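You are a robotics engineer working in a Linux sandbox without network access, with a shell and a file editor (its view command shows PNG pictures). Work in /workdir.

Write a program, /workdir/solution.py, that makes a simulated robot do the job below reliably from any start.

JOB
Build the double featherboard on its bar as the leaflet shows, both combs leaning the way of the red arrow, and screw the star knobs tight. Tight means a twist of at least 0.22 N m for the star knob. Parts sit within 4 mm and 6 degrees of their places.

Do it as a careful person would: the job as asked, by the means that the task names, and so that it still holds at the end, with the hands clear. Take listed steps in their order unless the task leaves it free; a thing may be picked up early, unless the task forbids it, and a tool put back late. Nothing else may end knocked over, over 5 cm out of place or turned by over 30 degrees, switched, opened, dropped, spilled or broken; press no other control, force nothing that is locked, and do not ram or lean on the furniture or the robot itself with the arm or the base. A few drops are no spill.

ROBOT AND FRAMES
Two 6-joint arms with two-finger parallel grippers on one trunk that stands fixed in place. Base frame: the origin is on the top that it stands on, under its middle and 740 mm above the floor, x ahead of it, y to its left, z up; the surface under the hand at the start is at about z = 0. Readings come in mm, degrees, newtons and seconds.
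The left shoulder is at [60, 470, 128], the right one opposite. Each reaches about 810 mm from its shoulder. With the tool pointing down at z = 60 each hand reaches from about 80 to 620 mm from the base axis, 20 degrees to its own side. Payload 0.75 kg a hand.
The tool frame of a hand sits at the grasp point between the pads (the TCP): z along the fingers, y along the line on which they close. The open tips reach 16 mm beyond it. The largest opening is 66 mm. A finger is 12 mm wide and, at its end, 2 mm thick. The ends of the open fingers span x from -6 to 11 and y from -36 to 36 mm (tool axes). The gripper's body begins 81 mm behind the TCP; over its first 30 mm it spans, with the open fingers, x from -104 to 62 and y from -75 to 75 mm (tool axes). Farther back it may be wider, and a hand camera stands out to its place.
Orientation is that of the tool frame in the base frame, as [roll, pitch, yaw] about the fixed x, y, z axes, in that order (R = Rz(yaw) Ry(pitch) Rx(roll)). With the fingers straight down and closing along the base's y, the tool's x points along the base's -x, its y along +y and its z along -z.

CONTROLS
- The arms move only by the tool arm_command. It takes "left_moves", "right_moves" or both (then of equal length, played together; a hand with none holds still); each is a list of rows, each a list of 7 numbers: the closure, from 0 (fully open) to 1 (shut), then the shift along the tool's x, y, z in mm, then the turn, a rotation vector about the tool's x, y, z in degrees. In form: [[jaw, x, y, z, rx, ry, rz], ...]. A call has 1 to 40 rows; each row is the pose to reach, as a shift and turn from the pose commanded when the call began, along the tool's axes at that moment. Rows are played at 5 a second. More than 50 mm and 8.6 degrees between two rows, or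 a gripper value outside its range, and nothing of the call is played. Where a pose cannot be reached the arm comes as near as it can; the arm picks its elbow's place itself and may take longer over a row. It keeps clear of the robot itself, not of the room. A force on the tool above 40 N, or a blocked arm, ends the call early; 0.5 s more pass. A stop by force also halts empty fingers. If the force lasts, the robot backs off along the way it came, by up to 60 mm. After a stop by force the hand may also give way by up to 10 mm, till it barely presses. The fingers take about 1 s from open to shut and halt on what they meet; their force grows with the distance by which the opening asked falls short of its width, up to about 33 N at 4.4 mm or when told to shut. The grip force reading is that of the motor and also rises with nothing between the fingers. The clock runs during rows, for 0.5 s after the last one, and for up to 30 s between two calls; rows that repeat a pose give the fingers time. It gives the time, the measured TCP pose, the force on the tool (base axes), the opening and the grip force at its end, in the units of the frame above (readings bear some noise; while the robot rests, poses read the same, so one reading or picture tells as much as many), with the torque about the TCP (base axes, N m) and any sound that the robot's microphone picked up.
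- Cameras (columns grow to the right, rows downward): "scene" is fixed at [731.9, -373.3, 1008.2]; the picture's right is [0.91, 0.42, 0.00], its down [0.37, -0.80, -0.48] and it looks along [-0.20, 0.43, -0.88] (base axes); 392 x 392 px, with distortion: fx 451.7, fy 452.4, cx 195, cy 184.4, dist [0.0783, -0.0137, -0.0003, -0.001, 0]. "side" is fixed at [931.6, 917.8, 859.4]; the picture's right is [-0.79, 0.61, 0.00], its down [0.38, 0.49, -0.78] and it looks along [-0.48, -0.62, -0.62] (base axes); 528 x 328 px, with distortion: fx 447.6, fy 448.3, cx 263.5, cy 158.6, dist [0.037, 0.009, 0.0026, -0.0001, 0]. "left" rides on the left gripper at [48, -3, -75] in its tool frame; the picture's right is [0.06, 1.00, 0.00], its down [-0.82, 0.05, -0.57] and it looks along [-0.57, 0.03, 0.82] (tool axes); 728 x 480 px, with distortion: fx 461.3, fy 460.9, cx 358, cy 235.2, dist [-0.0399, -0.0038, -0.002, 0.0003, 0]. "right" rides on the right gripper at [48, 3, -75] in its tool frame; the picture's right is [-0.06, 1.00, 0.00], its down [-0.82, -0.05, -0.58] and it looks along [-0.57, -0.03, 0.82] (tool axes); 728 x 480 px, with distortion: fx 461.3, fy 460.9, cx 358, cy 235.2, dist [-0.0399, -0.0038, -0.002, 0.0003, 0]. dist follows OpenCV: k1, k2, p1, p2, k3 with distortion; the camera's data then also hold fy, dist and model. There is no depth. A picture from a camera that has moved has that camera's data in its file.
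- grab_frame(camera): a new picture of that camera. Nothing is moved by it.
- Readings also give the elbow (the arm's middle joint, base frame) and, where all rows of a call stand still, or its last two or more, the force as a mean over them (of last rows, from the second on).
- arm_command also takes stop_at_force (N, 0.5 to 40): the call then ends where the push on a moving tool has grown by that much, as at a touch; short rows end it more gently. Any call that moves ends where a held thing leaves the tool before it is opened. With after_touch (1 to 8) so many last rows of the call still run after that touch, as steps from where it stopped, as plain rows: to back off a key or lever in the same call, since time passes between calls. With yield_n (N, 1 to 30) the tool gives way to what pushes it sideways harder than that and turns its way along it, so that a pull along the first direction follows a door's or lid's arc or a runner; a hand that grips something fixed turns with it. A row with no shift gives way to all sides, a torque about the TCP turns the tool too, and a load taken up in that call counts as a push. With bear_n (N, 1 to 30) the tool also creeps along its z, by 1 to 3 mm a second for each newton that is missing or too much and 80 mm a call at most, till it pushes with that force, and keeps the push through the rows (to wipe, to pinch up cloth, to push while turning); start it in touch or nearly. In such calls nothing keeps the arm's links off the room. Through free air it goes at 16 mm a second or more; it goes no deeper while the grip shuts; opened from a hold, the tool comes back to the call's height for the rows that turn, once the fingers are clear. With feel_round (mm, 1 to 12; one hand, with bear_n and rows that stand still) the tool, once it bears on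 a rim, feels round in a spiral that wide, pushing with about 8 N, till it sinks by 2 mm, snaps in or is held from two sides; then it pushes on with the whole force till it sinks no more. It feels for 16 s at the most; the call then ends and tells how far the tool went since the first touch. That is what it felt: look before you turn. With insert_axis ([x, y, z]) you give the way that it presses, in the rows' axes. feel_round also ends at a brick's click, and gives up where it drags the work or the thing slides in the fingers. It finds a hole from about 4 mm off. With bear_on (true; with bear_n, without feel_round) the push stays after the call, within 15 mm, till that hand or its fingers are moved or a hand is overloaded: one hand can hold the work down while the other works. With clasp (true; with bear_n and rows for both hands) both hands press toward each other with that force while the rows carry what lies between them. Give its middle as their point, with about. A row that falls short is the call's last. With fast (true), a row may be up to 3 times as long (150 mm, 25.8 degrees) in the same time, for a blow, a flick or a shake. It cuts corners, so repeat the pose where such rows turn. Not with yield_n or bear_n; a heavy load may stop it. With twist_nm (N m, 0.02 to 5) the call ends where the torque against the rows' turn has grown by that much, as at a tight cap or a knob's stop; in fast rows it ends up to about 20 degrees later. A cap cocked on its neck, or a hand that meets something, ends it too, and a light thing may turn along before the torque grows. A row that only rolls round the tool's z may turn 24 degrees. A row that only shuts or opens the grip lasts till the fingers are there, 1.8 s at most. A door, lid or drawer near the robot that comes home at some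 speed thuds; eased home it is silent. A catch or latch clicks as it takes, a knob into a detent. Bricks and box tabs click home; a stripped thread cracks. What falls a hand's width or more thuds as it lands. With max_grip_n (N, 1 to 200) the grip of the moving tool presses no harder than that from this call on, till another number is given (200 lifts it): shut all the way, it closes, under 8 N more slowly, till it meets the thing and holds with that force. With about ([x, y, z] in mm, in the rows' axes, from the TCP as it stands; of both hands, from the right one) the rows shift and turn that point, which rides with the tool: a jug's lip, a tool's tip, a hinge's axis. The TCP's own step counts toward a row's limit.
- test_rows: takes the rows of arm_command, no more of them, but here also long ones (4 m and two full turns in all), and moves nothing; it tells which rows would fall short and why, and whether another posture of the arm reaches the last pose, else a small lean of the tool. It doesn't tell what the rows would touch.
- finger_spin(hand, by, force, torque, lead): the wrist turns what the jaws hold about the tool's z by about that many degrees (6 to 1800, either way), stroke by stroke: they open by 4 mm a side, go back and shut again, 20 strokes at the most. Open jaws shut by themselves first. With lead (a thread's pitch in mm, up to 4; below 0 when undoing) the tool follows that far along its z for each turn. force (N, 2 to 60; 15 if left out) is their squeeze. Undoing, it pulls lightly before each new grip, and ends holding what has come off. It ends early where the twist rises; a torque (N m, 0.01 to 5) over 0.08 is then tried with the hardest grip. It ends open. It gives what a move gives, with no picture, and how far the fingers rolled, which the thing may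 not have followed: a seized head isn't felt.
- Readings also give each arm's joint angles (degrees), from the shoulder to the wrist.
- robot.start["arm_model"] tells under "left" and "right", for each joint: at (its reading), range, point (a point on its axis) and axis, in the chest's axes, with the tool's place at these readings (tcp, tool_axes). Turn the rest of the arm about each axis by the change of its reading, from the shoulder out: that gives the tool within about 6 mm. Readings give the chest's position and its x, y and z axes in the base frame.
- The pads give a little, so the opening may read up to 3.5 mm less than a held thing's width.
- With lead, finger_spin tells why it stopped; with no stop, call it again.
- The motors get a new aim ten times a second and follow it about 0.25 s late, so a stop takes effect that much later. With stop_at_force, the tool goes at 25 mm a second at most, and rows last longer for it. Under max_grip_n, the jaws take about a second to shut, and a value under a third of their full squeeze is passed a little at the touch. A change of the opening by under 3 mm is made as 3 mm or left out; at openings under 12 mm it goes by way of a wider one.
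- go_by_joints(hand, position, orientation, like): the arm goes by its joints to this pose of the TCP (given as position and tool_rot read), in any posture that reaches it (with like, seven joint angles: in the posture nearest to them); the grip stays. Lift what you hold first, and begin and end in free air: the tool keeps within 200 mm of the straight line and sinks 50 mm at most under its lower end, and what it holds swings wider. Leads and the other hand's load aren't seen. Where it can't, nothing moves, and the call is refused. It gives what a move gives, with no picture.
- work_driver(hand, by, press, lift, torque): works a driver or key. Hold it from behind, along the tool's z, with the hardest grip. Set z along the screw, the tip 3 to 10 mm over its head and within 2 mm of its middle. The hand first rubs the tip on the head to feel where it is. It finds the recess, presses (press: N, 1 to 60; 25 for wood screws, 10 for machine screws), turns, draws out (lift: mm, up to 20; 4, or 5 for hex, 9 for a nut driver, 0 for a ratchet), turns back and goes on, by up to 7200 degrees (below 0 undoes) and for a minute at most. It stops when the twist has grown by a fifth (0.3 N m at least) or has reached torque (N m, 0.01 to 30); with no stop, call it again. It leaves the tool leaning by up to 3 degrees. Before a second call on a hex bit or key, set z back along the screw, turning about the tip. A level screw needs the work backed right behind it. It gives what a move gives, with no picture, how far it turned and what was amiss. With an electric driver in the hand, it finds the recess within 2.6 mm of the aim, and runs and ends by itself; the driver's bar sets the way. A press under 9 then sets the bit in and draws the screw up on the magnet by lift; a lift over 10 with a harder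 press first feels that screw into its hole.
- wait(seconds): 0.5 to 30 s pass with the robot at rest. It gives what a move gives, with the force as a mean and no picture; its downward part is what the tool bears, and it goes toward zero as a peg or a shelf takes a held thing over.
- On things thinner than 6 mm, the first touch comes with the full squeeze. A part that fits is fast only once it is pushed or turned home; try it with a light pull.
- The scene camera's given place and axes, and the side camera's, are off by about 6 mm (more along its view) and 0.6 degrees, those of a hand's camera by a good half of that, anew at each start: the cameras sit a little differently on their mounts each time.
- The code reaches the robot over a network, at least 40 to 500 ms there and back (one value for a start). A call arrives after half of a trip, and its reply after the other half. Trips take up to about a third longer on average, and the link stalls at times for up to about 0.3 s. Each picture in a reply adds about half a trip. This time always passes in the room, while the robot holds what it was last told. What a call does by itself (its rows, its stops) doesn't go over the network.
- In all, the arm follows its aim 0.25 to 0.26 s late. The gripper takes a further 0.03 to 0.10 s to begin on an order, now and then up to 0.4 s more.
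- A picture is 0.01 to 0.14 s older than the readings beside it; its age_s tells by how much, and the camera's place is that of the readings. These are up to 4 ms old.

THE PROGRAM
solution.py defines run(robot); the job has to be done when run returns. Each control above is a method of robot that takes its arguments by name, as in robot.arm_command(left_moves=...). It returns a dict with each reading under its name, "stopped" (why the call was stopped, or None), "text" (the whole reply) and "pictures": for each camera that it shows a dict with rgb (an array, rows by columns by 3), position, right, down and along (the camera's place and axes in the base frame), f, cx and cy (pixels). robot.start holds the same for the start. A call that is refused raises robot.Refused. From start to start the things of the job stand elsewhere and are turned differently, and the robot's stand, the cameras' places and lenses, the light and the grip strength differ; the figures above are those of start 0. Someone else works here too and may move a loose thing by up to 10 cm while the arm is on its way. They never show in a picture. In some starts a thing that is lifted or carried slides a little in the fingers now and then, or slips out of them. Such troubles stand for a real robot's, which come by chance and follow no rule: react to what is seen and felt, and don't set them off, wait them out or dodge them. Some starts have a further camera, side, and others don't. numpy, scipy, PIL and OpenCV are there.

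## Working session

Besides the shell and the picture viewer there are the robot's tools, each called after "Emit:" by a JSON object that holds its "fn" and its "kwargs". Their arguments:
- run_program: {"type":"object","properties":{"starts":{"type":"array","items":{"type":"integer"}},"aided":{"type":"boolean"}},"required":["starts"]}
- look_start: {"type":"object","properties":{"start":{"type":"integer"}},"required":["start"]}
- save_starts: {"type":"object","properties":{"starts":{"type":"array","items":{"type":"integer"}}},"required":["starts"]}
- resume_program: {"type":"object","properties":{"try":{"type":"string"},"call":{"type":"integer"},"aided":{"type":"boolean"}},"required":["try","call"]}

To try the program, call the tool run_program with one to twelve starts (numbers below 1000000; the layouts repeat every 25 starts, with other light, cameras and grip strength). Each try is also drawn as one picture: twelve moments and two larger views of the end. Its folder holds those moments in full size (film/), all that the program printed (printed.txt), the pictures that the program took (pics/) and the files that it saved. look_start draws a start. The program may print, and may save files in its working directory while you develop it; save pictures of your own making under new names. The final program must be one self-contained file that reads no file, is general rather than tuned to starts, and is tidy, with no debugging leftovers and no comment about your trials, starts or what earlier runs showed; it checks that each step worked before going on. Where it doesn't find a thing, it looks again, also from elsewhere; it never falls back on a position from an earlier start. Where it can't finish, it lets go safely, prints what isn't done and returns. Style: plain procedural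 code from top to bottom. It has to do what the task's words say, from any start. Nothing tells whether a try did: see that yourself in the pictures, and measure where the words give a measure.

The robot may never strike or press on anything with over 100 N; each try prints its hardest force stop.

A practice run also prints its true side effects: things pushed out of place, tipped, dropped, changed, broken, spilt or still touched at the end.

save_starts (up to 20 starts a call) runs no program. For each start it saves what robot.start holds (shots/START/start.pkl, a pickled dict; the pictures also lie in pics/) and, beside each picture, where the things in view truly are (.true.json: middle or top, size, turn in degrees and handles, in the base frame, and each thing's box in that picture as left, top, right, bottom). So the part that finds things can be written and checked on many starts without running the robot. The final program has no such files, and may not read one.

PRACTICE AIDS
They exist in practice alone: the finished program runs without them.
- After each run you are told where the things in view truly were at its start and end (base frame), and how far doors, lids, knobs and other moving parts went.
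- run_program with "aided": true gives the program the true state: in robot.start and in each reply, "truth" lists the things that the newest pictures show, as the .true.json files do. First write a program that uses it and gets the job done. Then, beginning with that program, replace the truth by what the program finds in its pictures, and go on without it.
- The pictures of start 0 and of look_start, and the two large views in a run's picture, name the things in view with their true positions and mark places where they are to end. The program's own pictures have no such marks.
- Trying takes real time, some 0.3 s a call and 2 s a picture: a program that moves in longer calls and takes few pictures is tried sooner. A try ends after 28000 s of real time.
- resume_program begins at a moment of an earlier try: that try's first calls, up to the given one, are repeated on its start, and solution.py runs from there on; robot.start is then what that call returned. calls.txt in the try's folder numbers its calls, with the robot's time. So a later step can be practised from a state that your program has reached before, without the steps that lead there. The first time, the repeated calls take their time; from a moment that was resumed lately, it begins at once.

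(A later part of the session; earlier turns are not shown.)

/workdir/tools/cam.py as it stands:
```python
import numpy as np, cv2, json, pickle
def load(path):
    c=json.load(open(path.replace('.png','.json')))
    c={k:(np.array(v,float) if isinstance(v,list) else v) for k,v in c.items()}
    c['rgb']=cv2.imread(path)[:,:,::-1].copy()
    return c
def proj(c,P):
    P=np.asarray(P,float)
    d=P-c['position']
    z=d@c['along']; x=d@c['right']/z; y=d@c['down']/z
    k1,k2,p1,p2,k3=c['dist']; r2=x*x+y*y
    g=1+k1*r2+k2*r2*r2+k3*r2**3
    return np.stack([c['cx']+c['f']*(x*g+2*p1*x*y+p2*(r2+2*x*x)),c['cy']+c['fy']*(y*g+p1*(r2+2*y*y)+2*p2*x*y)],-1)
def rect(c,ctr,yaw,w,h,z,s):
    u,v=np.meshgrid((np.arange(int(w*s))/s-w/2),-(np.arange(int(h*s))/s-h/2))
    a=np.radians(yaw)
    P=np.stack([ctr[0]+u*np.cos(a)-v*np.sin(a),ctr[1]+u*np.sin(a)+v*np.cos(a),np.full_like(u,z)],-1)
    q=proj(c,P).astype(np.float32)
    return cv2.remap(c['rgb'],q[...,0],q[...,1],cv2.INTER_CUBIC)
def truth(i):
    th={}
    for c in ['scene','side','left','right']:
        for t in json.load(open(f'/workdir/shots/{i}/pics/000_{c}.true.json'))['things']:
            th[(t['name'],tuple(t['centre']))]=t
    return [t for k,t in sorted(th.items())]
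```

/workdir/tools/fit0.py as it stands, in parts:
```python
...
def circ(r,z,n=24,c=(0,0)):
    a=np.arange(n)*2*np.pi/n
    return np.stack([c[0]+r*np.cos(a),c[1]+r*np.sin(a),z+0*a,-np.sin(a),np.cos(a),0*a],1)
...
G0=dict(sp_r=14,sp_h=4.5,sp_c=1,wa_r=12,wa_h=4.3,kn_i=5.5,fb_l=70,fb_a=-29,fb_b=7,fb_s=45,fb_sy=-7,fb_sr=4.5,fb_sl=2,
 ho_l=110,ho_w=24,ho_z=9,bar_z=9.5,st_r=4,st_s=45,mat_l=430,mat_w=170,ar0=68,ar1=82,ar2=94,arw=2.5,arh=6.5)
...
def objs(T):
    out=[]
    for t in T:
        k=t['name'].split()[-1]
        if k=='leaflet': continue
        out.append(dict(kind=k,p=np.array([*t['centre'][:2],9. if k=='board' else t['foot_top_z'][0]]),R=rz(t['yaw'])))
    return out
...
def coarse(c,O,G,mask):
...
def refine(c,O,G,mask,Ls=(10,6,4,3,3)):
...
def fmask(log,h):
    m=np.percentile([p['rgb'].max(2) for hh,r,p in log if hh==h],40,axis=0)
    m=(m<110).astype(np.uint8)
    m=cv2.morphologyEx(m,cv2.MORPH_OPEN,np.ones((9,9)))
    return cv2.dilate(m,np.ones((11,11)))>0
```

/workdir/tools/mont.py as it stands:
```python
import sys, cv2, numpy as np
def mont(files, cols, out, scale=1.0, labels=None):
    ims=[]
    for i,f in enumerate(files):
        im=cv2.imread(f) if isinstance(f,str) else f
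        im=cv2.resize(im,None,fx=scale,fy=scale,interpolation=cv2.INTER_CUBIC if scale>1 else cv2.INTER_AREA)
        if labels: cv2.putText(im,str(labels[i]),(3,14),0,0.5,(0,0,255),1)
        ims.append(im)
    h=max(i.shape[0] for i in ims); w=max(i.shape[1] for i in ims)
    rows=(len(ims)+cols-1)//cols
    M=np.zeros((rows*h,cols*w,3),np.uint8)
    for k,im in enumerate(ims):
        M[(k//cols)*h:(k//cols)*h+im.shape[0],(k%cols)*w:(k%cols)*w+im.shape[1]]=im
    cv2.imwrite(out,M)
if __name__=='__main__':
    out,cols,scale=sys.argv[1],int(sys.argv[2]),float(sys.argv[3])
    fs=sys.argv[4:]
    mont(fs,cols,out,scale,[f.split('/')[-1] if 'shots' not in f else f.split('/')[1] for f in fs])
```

View /workdir/view/m.png

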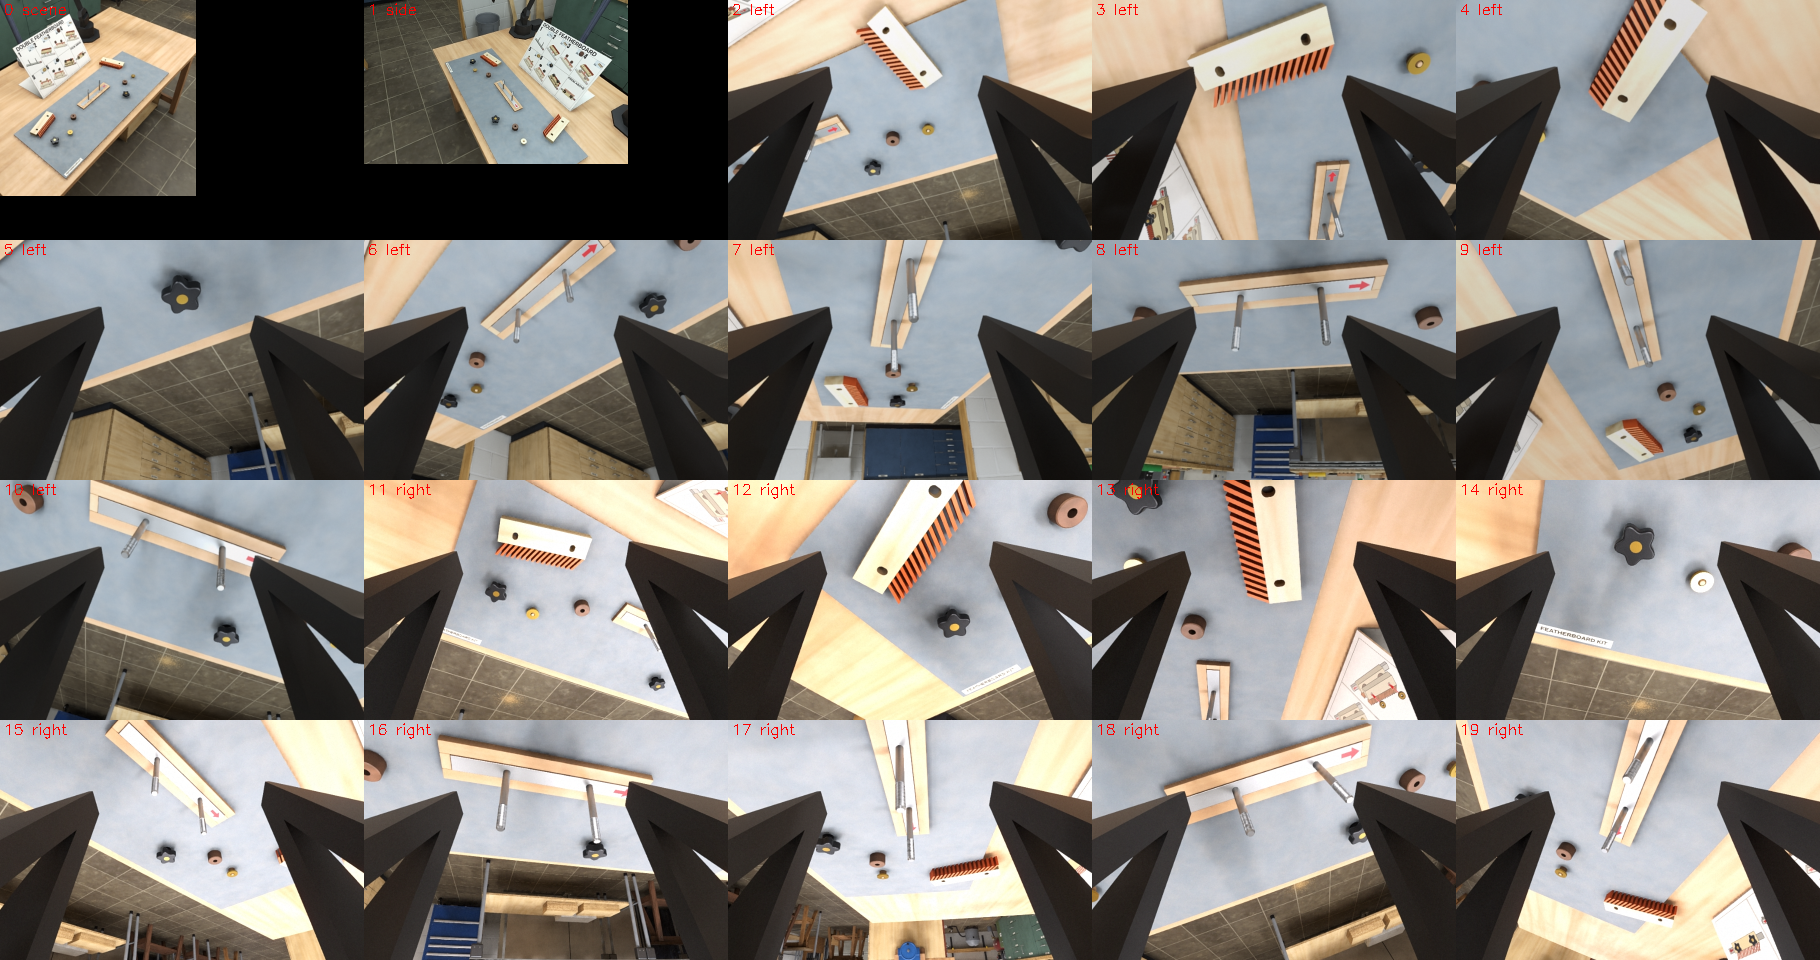

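Emit:
{"fn": "run_program", "kwargs": {"starts": [4,5,6,7,8,9,10,11,12,13], "aided": true}}

```text
start 4: the program ran to its end; ended at 144 s after 60 calls; force stops 0; side effects: none; picture: runs/025_start4/film.png
truly, at the start (base frame, mm): ash featherboard middle [372.0, -214.0, 18.0], turned 82.0 degrees; ash featherboard middle [361.0, 390.0, 18.0], turned 43.0 degrees; walnut spacer middle [510.0, -121.0, 18.0], turned -103.0 degrees; thick brass washer middle [530.0, -165.0, 21.0], turned 90.0 degrees; walnut spacer middle [484.0, 307.0, 18.0], turned -9.0 degrees; thick brass washer middle [530.0, 355.0, 21.0], turned 90.0 degrees; star knob middle [458.0, -251.0, 20.0], turned 65.0 degrees; star knob middle [601.0, 163.0, 20.0], turned -142.0 degrees; featherboard leaflet middle [189.0, 87.0, 133.0], turned 85.0 degrees; mitre slot bar middle [455.0, 95.0, 49.0], turned 90.0 degrees; featherboard kit board middle [500.0, 95.0, 12.0], turned 90.0 degrees
truly, at the end (base frame, mm): ash featherboard middle [372.0, -214.0, 18.0], turned 82.0 degrees; ash featherboard middle [361.0, 390.0, 18.0], turned 43.0 degrees; walnut spacer middle [510.0, -121.0, 18.0], turned -103.0 degrees; thick brass washer middle [530.0, -165.0, 21.0], turned 90.0 degrees; walnut spacer middle [484.0, 307.0, 18.0], turned -9.0 degrees; thick brass washer middle [530.0, 355.0, 21.0], turned 90.0 degrees; star knob middle [458.0, -251.0, 20.0], turned 65.0 degrees; star knob middle [601.0, 163.0, 20.0], turned -142.0 degrees

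start 5: the program ran to its end; ended at 152 s after 60 calls; force stops 0; side effects: none; picture: runs/025_start5/film.png
truly, at the start (base frame, mm): ash featherboard middle [428.0, -242.0, 18.0], turned 15.0 degrees; ash featherboard middle [426.0, 271.0, 18.0], turned -53.0 degrees; walnut spacer middle [536.0, -140.0, 18.0], turned -41.0 degrees; thick brass washer middle [580.0, -215.0, 21.0], turned 90.0 degrees; walnut spacer middle [528.0, 267.0, 18.0], turned 149.0 degrees; thick brass washer middle [580.0, 305.0, 21.0], turned 90.0 degrees; star knob middle [608.0, -286.0, 20.0], turned 82.0 degrees; star knob middle [651.0, -24.0, 20.0], turned -13.0 degrees; featherboard leaflet middle [227.0, 154.0, 133.0], turned 96.0 degrees; mitre slot bar middle [505.0, 45.0, 49.0], turned 90.0 degrees; featherboard kit board middle [550.0, 45.0, 12.0], turned 90.0 degrees
truly, at the end (base frame, mm): ash featherboard middle [428.0, -242.0, 18.0], turned 15.0 degrees; ash featherboard middle [426.0, 271.0, 18.0], turned -53.0 degrees; walnut spacer middle [536.0, -140.0, 18.0], turned -41.0 degrees; thick brass washer middle [580.0, -215.0, 21.0], turned 90.0 degrees; walnut spacer middle [528.0, 267.0, 18.0], turned 149.0 degrees; thick brass washer middle [580.0, 305.0, 21.0], turned 90.0 degrees; star knob middle [608.0, -286.0, 20.0], turned 82.0 degrees; star knob middle [651.0, -24.0, 20.0], turned -13.0 degrees

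start 6: the program ran to its end; ended at 150 s after 57 calls; force stops 0; side effects: none; picture: runs/025_start6/film.png
truly, at the start (base frame, mm): ash featherboard middle [420.0, -302.0, 18.0], turned -60.0 degrees; ash featherboard middle [369.0, 291.0, 18.0], turned -73.0 degrees; walnut spacer middle [558.0, -313.0, 18.0], turned -18.0 degrees; thick brass washer middle [530.0, -265.0, 21.0], turned 90.0 degrees; walnut spacer middle [483.0, 292.0, 18.0], turned 99.0 degrees; thick brass washer middle [530.0, 255.0, 21.0], turned 90.0 degrees; star knob middle [638.0, -289.0, 20.0], turned -38.0 degrees; star knob middle [557.0, 152.0, 20.0], turned -21.0 degrees; mitre slot bar middle [455.0, -5.0, 49.0], turned 90.0 degrees; featherboard leaflet middle [186.0, -99.0, 133.0], turned 95.0 degrees; featherboard kit board middle [500.0, -5.0, 12.0], turned 90.0 degrees
truly, at the end (base frame, mm): ash featherboard middle [420.0, -302.0, 18.0], turned -60.0 degrees; ash featherboard middle [369.0, 291.0, 18.0], turned -73.0 degrees; walnut spacer middle [558.0, -313.0, 18.0], turned -18.0 degrees; thick brass washer middle [530.0, -265.0, 21.0], turned 90.0 degrees; walnut spacer middle [483.0, 292.0, 18.0], turned 99.0 degrees; thick brass washer middle [530.0, 255.0, 21.0], turned 90.0 degrees; star knob middle [638.0, -289.0, 20.0], turned -38.0 degrees; star knob middle [557.0, 152.0, 20.0], turned -21.0 degrees

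start 7: the program ran to its end; ended at 178 s after 60 calls; force stops 0; side effects: none; picture: runs/025_start7/film.png
truly, at the start (base frame, mm): ash featherboard middle [438.0, -255.0, 18.0], turned -14.0 degrees; ash featherboard middle [476.0, 359.0, 18.0], turned 7.0 degrees; walnut spacer middle [441.0, -145.0, 18.0], turned -31.0 degrees; thick brass washer middle [580.0, -215.0, 21.0], turned 90.0 degrees; walnut spacer middle [599.0, 258.0, 18.0], turned -91.0 degrees; thick brass washer middle [580.0, 305.0, 21.0], turned 90.0 degrees; star knob middle [651.0, 50.0, 20.0], turned 166.0 degrees; star knob middle [622.0, 351.0, 20.0], turned 173.0 degrees; featherboard leaflet middle [210.0, -15.0, 133.0], turned 100.0 degrees; mitre slot bar middle [505.0, 45.0, 49.0], turned 90.0 degrees; featherboard kit board middle [550.0, 45.0, 12.0], turned 90.0 degrees
truly, at the end (base frame, mm): ash featherboard middle [438.0, -255.0, 18.0], turned -14.0 degrees; ash featherboard middle [476.0, 359.0, 18.0], turned 7.0 degrees; walnut spacer middle [441.0, -145.0, 18.0], turned -31.0 degrees; thick brass washer middle [580.0, -215.0, 21.0], turned 90.0 degrees; walnut spacer middle [599.0, 258.0, 18.0], turned -91.0 degrees; thick brass washer middle [580.0, 305.0, 21.0], turned 90.0 degrees; star knob middle [651.0, 50.0, 20.0], turned 166.0 degrees; star knob middle [622.0, 351.0, 20.0], turned 173.0 degrees

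start 8: the program ran to its end; ended at 167 s after 61 calls; force stops 0; side effects: none; picture: runs/025_start8/film.png
truly, at the start (base frame, mm): ash featherboard middle [440.0, -138.0, 18.0], turned -82.0 degrees; ash featherboard middle [433.0, 337.0, 18.0], turned -177.0 degrees; walnut spacer middle [567.0, -272.0, 18.0], turned 83.0 degrees; thick brass washer middle [580.0, -215.0, 21.0], turned 90.0 degrees; walnut spacer middle [436.0, 231.0, 18.0], turned 26.0 degrees; thick brass washer middle [580.0, 305.0, 21.0], turned 90.0 degrees; star knob middle [703.0, -229.0, 20.0], turned 167.0 degrees; star knob middle [713.0, 94.0, 20.0], turned -14.0 degrees; featherboard leaflet middle [248.0, -19.0, 133.0], turned 85.0 degrees; mitre slot bar middle [505.0, 45.0, 49.0], turned 90.0 degrees; featherboard kit board middle [550.0, 45.0, 12.0], turned 90.0 degrees
truly, at the end (base frame, mm): ash featherboard middle [440.0, -138.0, 18.0], turned -82.0 degrees; ash featherboard middle [433.0, 337.0, 18.0], turned -177.0 degrees; walnut spacer middle [567.0, -272.0, 18.0], turned 83.0 degrees; thick brass washer middle [580.0, -215.0, 21.0], turned 90.0 degrees; walnut spacer middle [436.0, 231.0, 18.0], turned 26.0 degrees; thick brass washer middle [580.0, 305.0, 21.0], turned 90.0 degrees; star knob middle [703.0, -229.0, 20.0], turned 167.0 degrees; star knob middle [713.0, 94.0, 20.0], turned -14.0 degrees

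start 9: the program ran to its end; ended at 157 s after 63 calls; force stops 0; side effects: none; picture: runs/025_start9/film.png
truly, at the start (base frame, mm): ash featherboard middle [425.0, -183.0, 18.0], turned 80.0 degrees; ash featherboard middle [443.0, 272.0, 18.0], turned -48.0 degrees; walnut spacer middle [513.0, -265.0, 18.0], turned 81.0 degrees; thick brass washer middle [580.0, -215.0, 21.0], turned 90.0 degrees; walnut spacer middle [560.0, 347.0, 18.0], turned -4.0 degrees; thick brass washer middle [580.0, 305.0, 21.0], turned 90.0 degrees; star knob middle [670.0, 163.0, 20.0], turned 116.0 degrees; star knob middle [636.0, -7.0, 20.0], turned 156.0 degrees; featherboard leaflet middle [216.0, -22.0, 133.0], turned 85.0 degrees; mitre slot bar middle [505.0, 45.0, 49.0], turned 90.0 degrees; featherboard kit board middle [550.0, 45.0, 12.0], turned 90.0 degrees
truly, at the end (base frame, mm): ash featherboard middle [425.0, -183.0, 18.0], turned 80.0 degrees; ash featherboard middle [443.0, 272.0, 18.0], turned -48.0 degrees; walnut spacer middle [513.0, -265.0, 18.0], turned 81.0 degrees; thick brass washer middle [580.0, -215.0, 21.0], turned 90.0 degrees; walnut spacer middle [560.0, 347.0, 18.0], turned -4.0 degrees; thick brass washer middle [580.0, 305.0, 21.0], turned 90.0 degrees; star knob middle [670.0, 163.0, 20.0], turned 116.0 degrees; star knob middle [636.0, -7.0, 20.0], turned 156.0 degrees

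start 10: the program ran to its end; ended at 155 s after 57 calls; force stops 0; side effects: none; picture: runs/025_start10/film.png
truly, at the start (base frame, mm): ash featherboard middle [409.0, -226.0, 18.0], turned -69.0 degrees; ash featherboard middle [467.0, 232.0, 18.0], turned 92.0 degrees; walnut spacer middle [535.0, -265.0, 18.0], turned -102.0 degrees; thick brass washer middle [580.0, -215.0, 21.0], turned 90.0 degrees; walnut spacer middle [531.0, 285.0, 18.0], turned -73.0 degrees; thick brass washer middle [580.0, 305.0, 21.0], turned 90.0 degrees; star knob middle [671.0, 8.0, 20.0], turned 129.0 degrees; star knob middle [677.0, -60.0, 20.0], turned 56.0 degrees; featherboard leaflet middle [217.0, 113.0, 133.0], turned 77.0 degrees; mitre slot bar middle [505.0, 45.0, 49.0], turned 90.0 degrees; featherboard kit board middle [550.0, 45.0, 12.0], turned 90.0 degrees
truly, at the end (base frame, mm): ash featherboard middle [409.0, -226.0, 18.0], turned -69.0 degrees; ash featherboard middle [467.0, 232.0, 18.0], turned 92.0 degrees; walnut spacer middle [535.0, -265.0, 18.0], turned -102.0 degrees; thick brass washer middle [580.0, -215.0, 21.0], turned 90.0 degrees; walnut spacer middle [531.0, 285.0, 18.0], turned -73.0 degrees; thick brass washer middle [580.0, 305.0, 21.0], turned 90.0 degrees; star knob middle [671.0, 8.0, 20.0], turned 129.0 degrees; star knob middle [677.0, -60.0, 20.0], turned 56.0 degrees

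start 11: the program ran to its end; ended at 170 s after 60 calls; force stops 0; side effects: none; picture: runs/025_start11/film.png
truly, at the start (base frame, mm): ash featherboard middle [463.0, -241.0, 18.0], turned 71.0 degrees; ash featherboard middle [437.0, 328.0, 18.0], turned -151.0 degrees; walnut spacer middle [602.0, -276.0, 18.0], turned -52.0 degrees; thick brass washer middle [580.0, -215.0, 21.0], turned 90.0 degrees; walnut spacer middle [580.0, 256.0, 18.0], turned 50.0 degrees; thick brass washer middle [580.0, 305.0, 21.0], turned 90.0 degrees; star knob middle [705.0, 139.0, 20.0], turned -39.0 degrees; star knob middle [681.0, 307.0, 20.0], turned -98.0 degrees; featherboard leaflet middle [214.0, 4.0, 133.0], turned 85.0 degrees; mitre slot bar middle [505.0, 45.0, 49.0], turned 90.0 degrees; featherboard kit board middle [550.0, 45.0, 12.0], turned 90.0 degrees
truly, at the end (base frame, mm): ash featherboard middle [463.0, -241.0, 18.0], turned 71.0 degrees; ash featherboard middle [437.0, 328.0, 18.0], turned -151.0 degrees; walnut spacer middle [602.0, -276.0, 18.0], turned -52.0 degrees; thick brass washer middle [580.0, -215.0, 21.0], turned 90.0 degrees; walnut spacer middle [580.0, 256.0, 18.0], turned 50.0 degrees; thick brass washer middle [580.0, 305.0, 21.0], turned 90.0 degrees; star knob middle [705.0, 139.0, 20.0], turned -39.0 degrees; star knob middle [681.0, 307.0, 20.0], turned -98.0 degrees

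start 12: the program ran to its end; ended at 160 s after 58 calls; force stops 0; side effects: none; picture: runs/025_start12/film.png
truly, at the start (base frame, mm): ash featherboard middle [367.0, -188.0, 18.0], turned -94.0 degrees; ash featherboard middle [388.0, 363.0, 18.0], turned -57.0 degrees; walnut spacer middle [460.0, -134.0, 18.0], turned 63.0 degrees; thick brass washer middle [530.0, -165.0, 21.0], turned 90.0 degrees; walnut spacer middle [480.0, 341.0, 18.0], turned 10.0 degrees; thick brass washer middle [530.0, 355.0, 21.0], turned 90.0 degrees; star knob middle [666.0, 78.0, 20.0], turned -108.0 degrees; star knob middle [626.0, 384.0, 20.0], turned 24.0 degrees; featherboard leaflet middle [179.0, 77.0, 133.0], turned 96.0 degrees; mitre slot bar middle [455.0, 95.0, 49.0], turned 90.0 degrees; featherboard kit board middle [500.0, 95.0, 12.0], turned 90.0 degrees
truly, at the end (base frame, mm): ash featherboard middle [367.0, -188.0, 18.0], turned -94.0 degrees; ash featherboard middle [388.0, 363.0, 18.0], turned -57.0 degrees; walnut spacer middle [460.0, -134.0, 18.0], turned 63.0 degrees; thick brass washer middle [530.0, -165.0, 21.0], turned 90.0 degrees; walnut spacer middle [480.0, 341.0, 18.0], turned 10.0 degrees; thick brass washer middle [530.0, 355.0, 21.0], turned 90.0 degrees; star knob middle [666.0, 78.0, 20.0], turned -108.0 degrees; star knob middle [626.0, 384.0, 20.0], turned 24.0 degrees

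start 13: the program ran to its end; ended at 155 s after 61 calls; force stops 0; side effects: none; picture: runs/025_start13/film.png
truly, at the start (base frame, mm): ash featherboard middle [397.0, -167.0, 18.0], turned -168.0 degrees; ash featherboard middle [381.0, 371.0, 18.0], turned -169.0 degrees; walnut spacer middle [515.0, -90.0, 18.0], turned 90.0 degrees; thick brass washer middle [530.0, -165.0, 21.0], turned 90.0 degrees; walnut spacer middle [536.0, 314.0, 18.0], turned 173.0 degrees; thick brass washer middle [530.0, 355.0, 21.0], turned 90.0 degrees; star knob middle [581.0, -6.0, 20.0], turned -14.0 degrees; star knob middle [591.0, 57.0, 20.0], turned 21.0 degrees; featherboard leaflet middle [166.0, 111.0, 133.0], turned 91.0 degrees; mitre slot bar middle [455.0, 95.0, 49.0], turned 90.0 degrees; featherboard kit board middle [500.0, 95.0, 12.0], turned 90.0 degrees
truly, at the end (base frame, mm): ash featherboard middle [397.0, -167.0, 18.0], turned -168.0 degrees; ash featherboard middle [381.0, 371.0, 18.0], turned -169.0 degrees; walnut spacer middle [515.0, -90.0, 18.0], turned 90.0 degrees; thick brass washer middle [530.0, -165.0, 21.0], turned 90.0 degrees; walnut spacer middle [536.0, 314.0, 18.0], turned 173.0 degrees; thick brass washer middle [530.0, 355.0, 21.0], turned 90.0 degrees; star knob middle [581.0, -6.0, 20.0], turned -14.0 degrees; star knob middle [591.0, 57.0, 20.0], turned 21.0 degrees
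```

```bash
cd /workdir; python3 - <<'E'
import pickle,sys,cv2,glob
sys.path.insert(0,'tools')
from mont import mont
ims=[];lab=[]
for d in ['024_start3']+[f'025_start{i}' for i in range(4,14)]:
    log,t,te,st=pickle.load(open(f'runs/{d}/log.pkl','rb'))
    ims.append(log[0][2]['rgb'][:,:,::-1].copy()); lab.append(d)
mont(ims,4,'view/m.png',1.0,lab)
E
```

```text
(no output)
```

View /workdir/view/m.png

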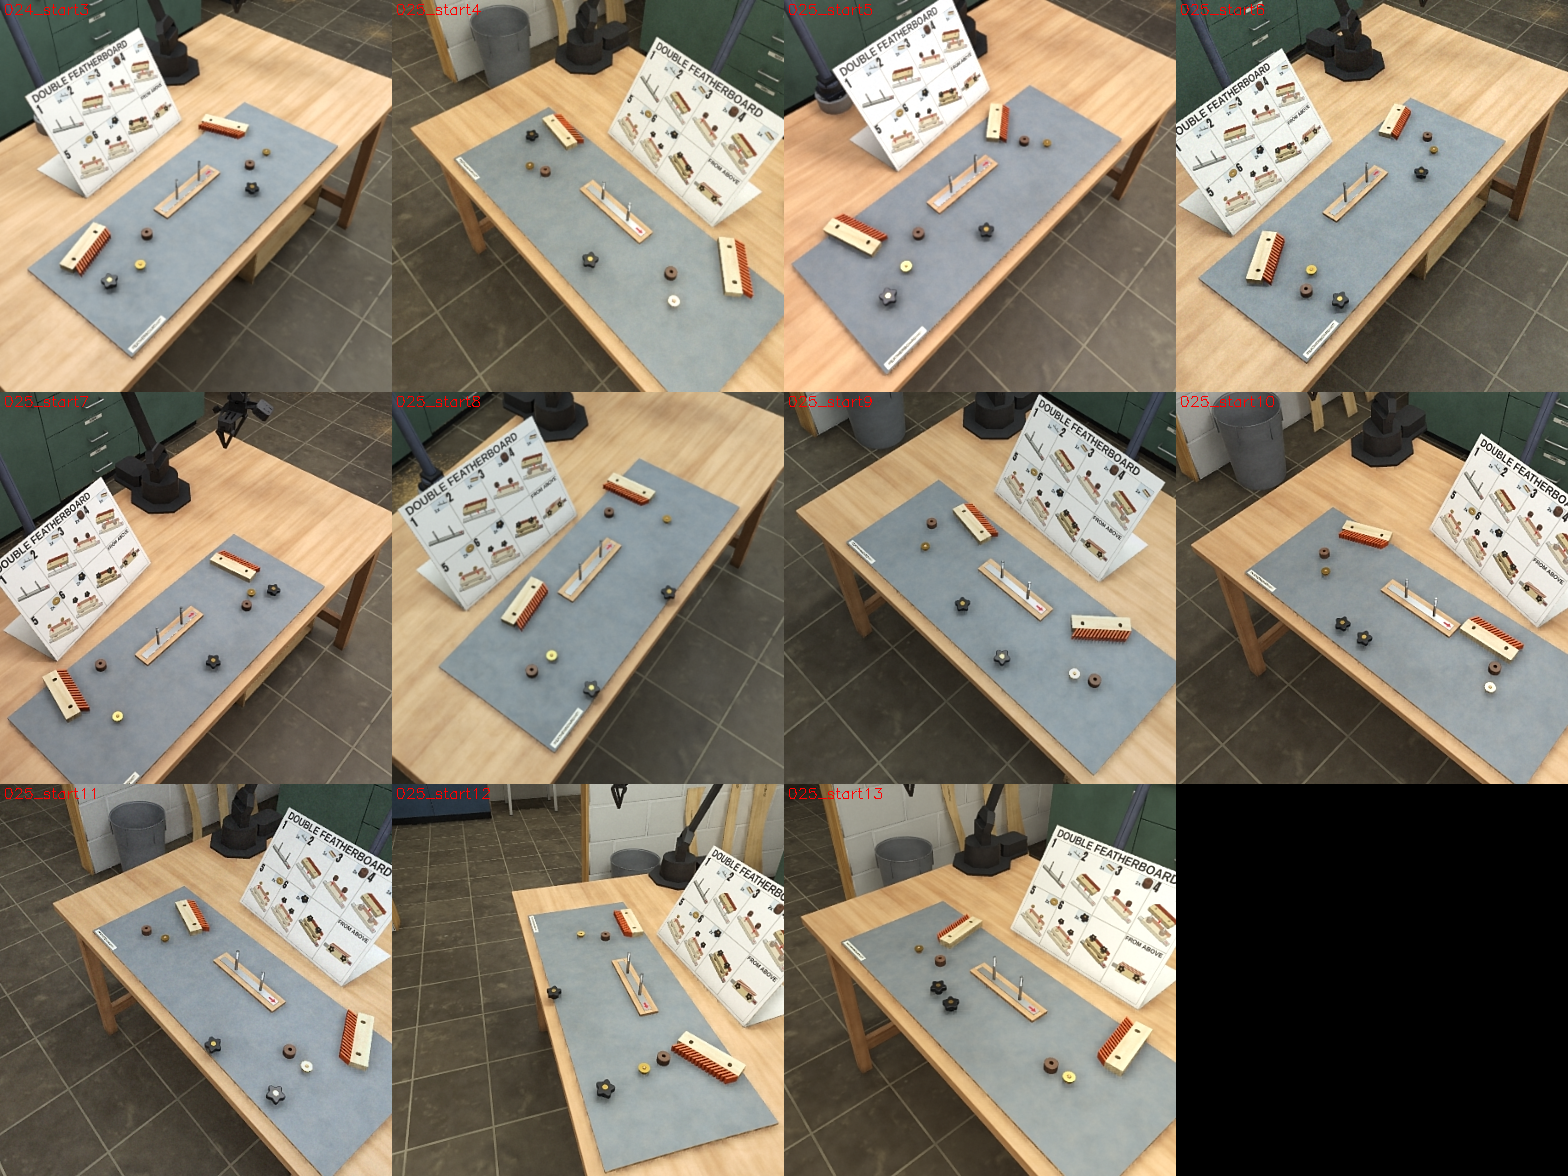

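```bash
cd /workdir; cat > tools/b1.py <<'E'
import sys,pickle,numpy as np,cv2
sys.path.insert(0,'/workdir/tools')
from fit0 import *
from multiprocessing import Pool
G=dict(G0,fb_l=70.2,fb_b=7.3,fb_sy=-6.8,fb_sr=4.2,fb_sl=1.45,ho_l=110.4,ho_z=8.1,bar_z=9.6,st_r=3.8,ar0=75.3,ar1=87.3,ar2=96.8,arh=6.9,sp_h=4.2)
def job(d):
    log,t,te,st=pickle.load(open(f'/workdir/runs/{d}/log.pkl','rb'))
    O=objs(st['truth']); out=[]
    for h,r,p in log:
        c={k:(np.array(v,float) if isinstance(v,list) else v) for k,v in p.items()}
        m=fmask(log,h) if h in('left','right') else np.zeros(p['rgb'].shape[:2],bool)
        c1=refine(coarse(c,O,G,m) if h in('left','right') else c,O,G,m,(10,6,4,3,3) if h in('left','right') else (6,4,3,2,2))
        out.append((h,None if c1 is None else {k:v for k,v in c1.items() if k not in('sm','meas')},m))
    pickle.dump((out,O),open(f'/workdir/view/al_{d}.pkl','wb'))
    return d,[0 if c is None else int(c['inl']*100) for h,c,m in out]
if __name__=='__main__':
    for r in Pool(2).imap(job,['024_start3']+[f'025_start{i}' for i in range(4,14)]): print(r)
E
time OMP_NUM_THREADS=1 python3 tools/b1.py
```

```text
('024_start3', [47, 94, 94, 84, 85, 98, 88, 92, 93, 95, 73, 92, 48, 89, 65, 93, 69, 85, 89, 94])
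('025_start4', [96, 95, 90, 86, 85, 100, 91, 87, 91, 66, 61, 92, 81, 64, 90, 71, 82, 64, 86])
('025_start5', [97, 97, 93, 89, 72, 95, 92, 82, 94, 90, 87, 89, 87, 76, 96, 78, 95, 93, 95])
('025_start6', [97, 91, 94, 95, 94, 100, 93, 93, 99, 93, 93, 100, 98, 76, 95, 94, 92, 94])
('025_start7', [74, 95, 91, 87, 94, 87, 90, 92, 89, 93, 83, 91, 92, 91, 91, 82, 95, 88, 90])
('025_start8', [96, 96, 94, 95, 96, 90, 90, 88, 97, 89, 92, 89, 100, 92, 94, 86, 93, 91, 92])
('025_start9', [97, 96, 90, 85, 85, 100, 84, 96, 82, 90, 79, 92, 90, 98, 97, 92, 75, 90, 85, 92])
('025_start10', [56, 97, 94, 98, 98, 88, 91, 95, 88, 82, 91, 85, 92, 95, 83, 92, 85, 95])
('025_start11', [97, 96, 95, 92, 98, 100, 91, 92, 89, 97, 93, 95, 94, 92, 93, 88, 92, 59, 91])
('025_start12', [94, 94, 95, 98, 95, 100, 91, 93, 96, 89, 95, 92, 86, 69, 83, 93, 68, 95])
('025_start13', [71, 96, 95, 92, 97, 57, 94, 94, 96, 95, 62, 92, 88, 41, 73, 79, 40, 57, 73])
real	1m37.845s
user	2m55.405s
sys	0m1.393s
```

```bash
cd /workdir; cat > tools/b2.py <<'E'
import sys,pickle,glob,numpy as np,cv2
sys.path.insert(0,'/workdir/tools')
from fit0 import *
def ring(r,z,n=16): return circ(r,z,n)[:,:3]
def grid(x0,x1,y0,y1,z): return np.array([[x,y,z] for x in np.linspace(x0,x1,9) for y in np.linspace(y0,y1,4)])
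S={'spacer':{'walnut':ring(9.5,18)},'washer':{'brass':ring(8,3)},'knob':{'black':ring(10,22),'insert':ring(3,22)},
 'featherboard':{'ash':grid(-65,65,-26,-15,18),'teeth':grid(-55,55,12,24,17)},'bar':{'holder':grid(-100,100,14,21,8),'steel':grid(-30,30,-6,6,9.6),'arrow':grid(86,90,-1.5,1.5,9.6)}}
D={}
for f in sorted(glob.glob('/workdir/view/al_*.pkl')):
    out,O=pickle.load(open(f,'rb')); mat=[o for o in O if o['kind']=='board'][0]
    for k,(h,c,m) in enumerate(out):
        if c is None or c['inl']<.8: continue
        def samp(o,P):
            W=P@o['R'].T+o['p']; d=W-c['position']; q=proj(c,W).round().astype(int)
            ok=(d@c['along']>.6*np.linalg.norm(d,axis=1))&(q[:,0]>0)&(q[:,1]>0)&(q[:,0]<m.shape[1])&(q[:,1]<m.shape[0])
            q=q[ok]; q=q[~m[q[:,1],q[:,0]]]
            return np.log(c['rgb'][q[:,1],q[:,0]]+10.),len(q)/len(P)
        v,_=samp(mat,np.array([[x,y,0] for x in range(-420,421,10) for y in range(-160,161,10)])); ref=np.median(v,0)
        D.setdefault((h in('left','right'),'matabs'),[]).append(np.exp(ref)-10)
        D.setdefault((h in('left','right'),'mat'),[]).extend(v[::30]-ref)
        v,_=samp(mat,np.array([[x,y,-9] for x in (-470,470) for y in range(-160,161,10)]))
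        if len(v): D.setdefault((h in('left','right'),'table'),[]).append(np.median(v,0)-ref)
        for o in O:
            for n,P in S.get(o['kind'],{}).items():
                v,s=samp(o,P)
                if s>.9: D.setdefault((h in('left','right'),n),[]).append(np.median(v,0)-ref)
np.set_printoptions(precision=2,suppress=True,linewidth=200)
for k in sorted(D):
    v=np.array(D[k]); F=v if k[1]=='matabs' else np.stack([v.mean(1),v[:,0]-v[:,1],v[:,1]-v[:,2]],1)
    print(k,len(v),*np.percentile(F,[1,10,50,90,99],axis=0).T)
pickle.dump(D,open('/workdir/view/col.pkl','wb'))
E
python3 tools/b2.py
```

```text
(False, 'arrow') 18 [-0.4  -0.37 -0.28 -0.18 -0.15] [0.45 0.56 0.71 0.83 0.85] [-0.03 -0.02  0.01  0.03  0.04]
(False, 'ash') 36 [0.19 0.28 0.32 0.38 0.4 ] [0.04 0.05 0.1  0.12 0.12] [0.02 0.11 0.17 0.2  0.22]
(False, 'black') 36 [-1.2  -1.07 -0.79 -0.46 -0.19] [0.03 0.05 0.07 0.1  0.11] [0.02 0.04 0.09 0.15 0.16]
(False, 'brass') 36 [-0.57 -0.43  0.02  0.42  0.44] [0.   0.04 0.17 0.24 0.25] [0.01 0.1  0.46 0.61 0.73]
(False, 'holder') 18 [0.1  0.1  0.14 0.17 0.18] [0.12 0.18 0.2  0.22 0.23] [0.18 0.22 0.25 0.27 0.27]
(False, 'insert') 36 [-0.47 -0.26  0.02  0.31  0.42] [0.04 0.07 0.16 0.2  0.21] [0.07 0.21 0.39 0.49 0.53]
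(False, 'mat') 1657 [-1.03 -0.15 -0.    0.08  0.38] [-0.02 -0.01 -0.    0.09  0.71] [-0.02 -0.02 -0.    0.09  0.49]
(False, 'matabs') 18 [135.68 139.   154.   169.9  196.07] [146.02 151.7  161.5  182.4  206.26] [145.68 150.4  162.5  189.6  203.81]
(False, 'steel') 18 [0.04 0.05 0.17 0.32 0.4 ] [0.03 0.04 0.05 0.06 0.07] [0.01 0.02 0.03 0.05 0.05]
(False, 'table') 18 [0.09 0.1  0.14 0.2  0.23] [0.1  0.19 0.22 0.23 0.24] [0.19 0.25 0.28 0.3  0.31]
(False, 'teeth') 36 [-0.65 -0.59 -0.48 -0.36 -0.21] [0.36 0.57 0.7  0.76 0.81] [0.26 0.32 0.47 0.58 0.6 ]
(False, 'walnut') 36 [-0.39 -0.38 -0.28 -0.24 -0.21] [0.18 0.2  0.24 0.26 0.28] [0.12 0.14 0.16 0.18 0.19]
(True, 'arrow') 83 [-0.53 -0.47 -0.37 -0.15 -0.05] [0.13 0.26 0.85 1.22 1.31] [-0.08 -0.05 -0.02  0.07  0.12]
(True, 'ash') 75 [0.03 0.17 0.27 0.33 0.35] [-0.03  0.02  0.06  0.1   0.11] [-0.01  0.03  0.12  0.17  0.23]
(True, 'black') 101 [-1.17 -1.08 -0.81 -0.38 -0.27] [0.02 0.03 0.04 0.07 0.09] [-0.02 -0.01  0.01  0.05  0.1 ]
(True, 'brass') 103 [-0.87 -0.78 -0.36  0.04  0.31] [0.   0.16 0.24 0.31 0.34] [0.04 0.56 0.68 0.83 0.86]
(True, 'holder') 32 [0.01 0.06 0.12 0.17 0.18] [0.01 0.12 0.2  0.22 0.23] [0.08 0.2  0.26 0.28 0.3 ]
(True, 'insert') 111 [-0.99 -0.57 -0.24  0.18  0.34] [-0.02  0.05  0.2   0.27  0.3 ] [0.09 0.27 0.57 0.81 0.84]
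(True, 'mat') 5551 [-1.39 -0.19  0.    0.08  0.33] [-0.03 -0.01  0.    0.09  0.77] [-0.03 -0.02 -0.    0.14  0.57]
(True, 'matabs') 160 [131.29 145.   166.   202.1  243.69] [134.18 153.9  173.   210.1  236.69] [133.18 153.   175.5  213.1  239.82]
(True, 'steel') 96 [-0.15 -0.05  0.15  0.33  0.4 ] [-0.02  0.02  0.03  0.05  0.06] [-0.02 -0.01  0.02  0.04  0.05]
(True, 'table') 99 [-0.05  0.05  0.14  0.19  0.24] [-0.03  0.06  0.19  0.23  0.24] [0.06 0.17 0.24 0.31 0.33]
(True, 'teeth') 88 [-1.21 -0.72 -0.41 -0.25 -0.14] [0.2  0.42 0.56 0.7  0.89] [0.23 0.3  0.41 0.54 0.68]
(True, 'walnut') 85 [-0.52 -0.39 -0.33 -0.25 -0.16] [0.21 0.23 0.28 0.33 0.35] [0.13 0.14 0.2  0.25 0.26]/workdir/tools/b2.py:14: RuntimeWarning: invalid value encountered in cast
  W=P@o['R'].T+o['p']; d=W-c['position']; q=proj(c,W).round().astype(int)
```

```bash
cd /workdir; ls runs/021_start0/x_*; python3 tools/mont.py view/m.png 2 1 runs/021_start0/x_a1.png runs/021_start0/x_b1.png runs/021_start0/x_d1.png runs/021_start0/x_e1.png runs/021_start0/x_g1.png runs/021_start0/x_ki2.png
```

```text
runs/021_start0/x_a1.png
runs/021_start0/x_a2.png
runs/021_start0/x_b1.png
runs/021_start0/x_b2.png
runs/021_start0/x_c1.png
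runs/021_start0/x_c2.png
runs/021_start0/x_c3.png
runs/021_start0/x_d1.png
runs/021_start0/x_d2.png
runs/021_start0/x_d3.png
runs/021_start0/x_e1.png
runs/021_start0/x_e2.png
runs/021_start0/x_f1.png
runs/021_start0/x_f2.png
runs/021_start0/x_g1.png
runs/021_start0/x_g2.png
runs/021_start0/x_gh00.png
runs/021_start0/x_gh04.png
runs/021_start0/x_gh08.png
runs/021_start0/x_gh12.png
runs/021_start0/x_gh16.png
runs/021_start0/x_gh20.png
runs/021_start0/x_gh24.png
runs/021_start0/x_gh28.png
runs/021_start0/x_gh31.png
runs/021_start0/x_gi2.png
runs/021_start0/x_k1.png
runs/021_start0/x_k2.png
runs/021_start0/x_kh00.png
runs/021_start0/x_kh04.png
runs/021_start0/x_kh08.png
runs/021_start0/x_kh12.png
runs/021_start0/x_kh16.png
runs/021_start0/x_kh20.png
runs/021_start0/x_kh24.png
runs/021_start0/x_kh28.png
runs/021_start0/x_kh31.png
runs/021_start0/x_ki2.png
```

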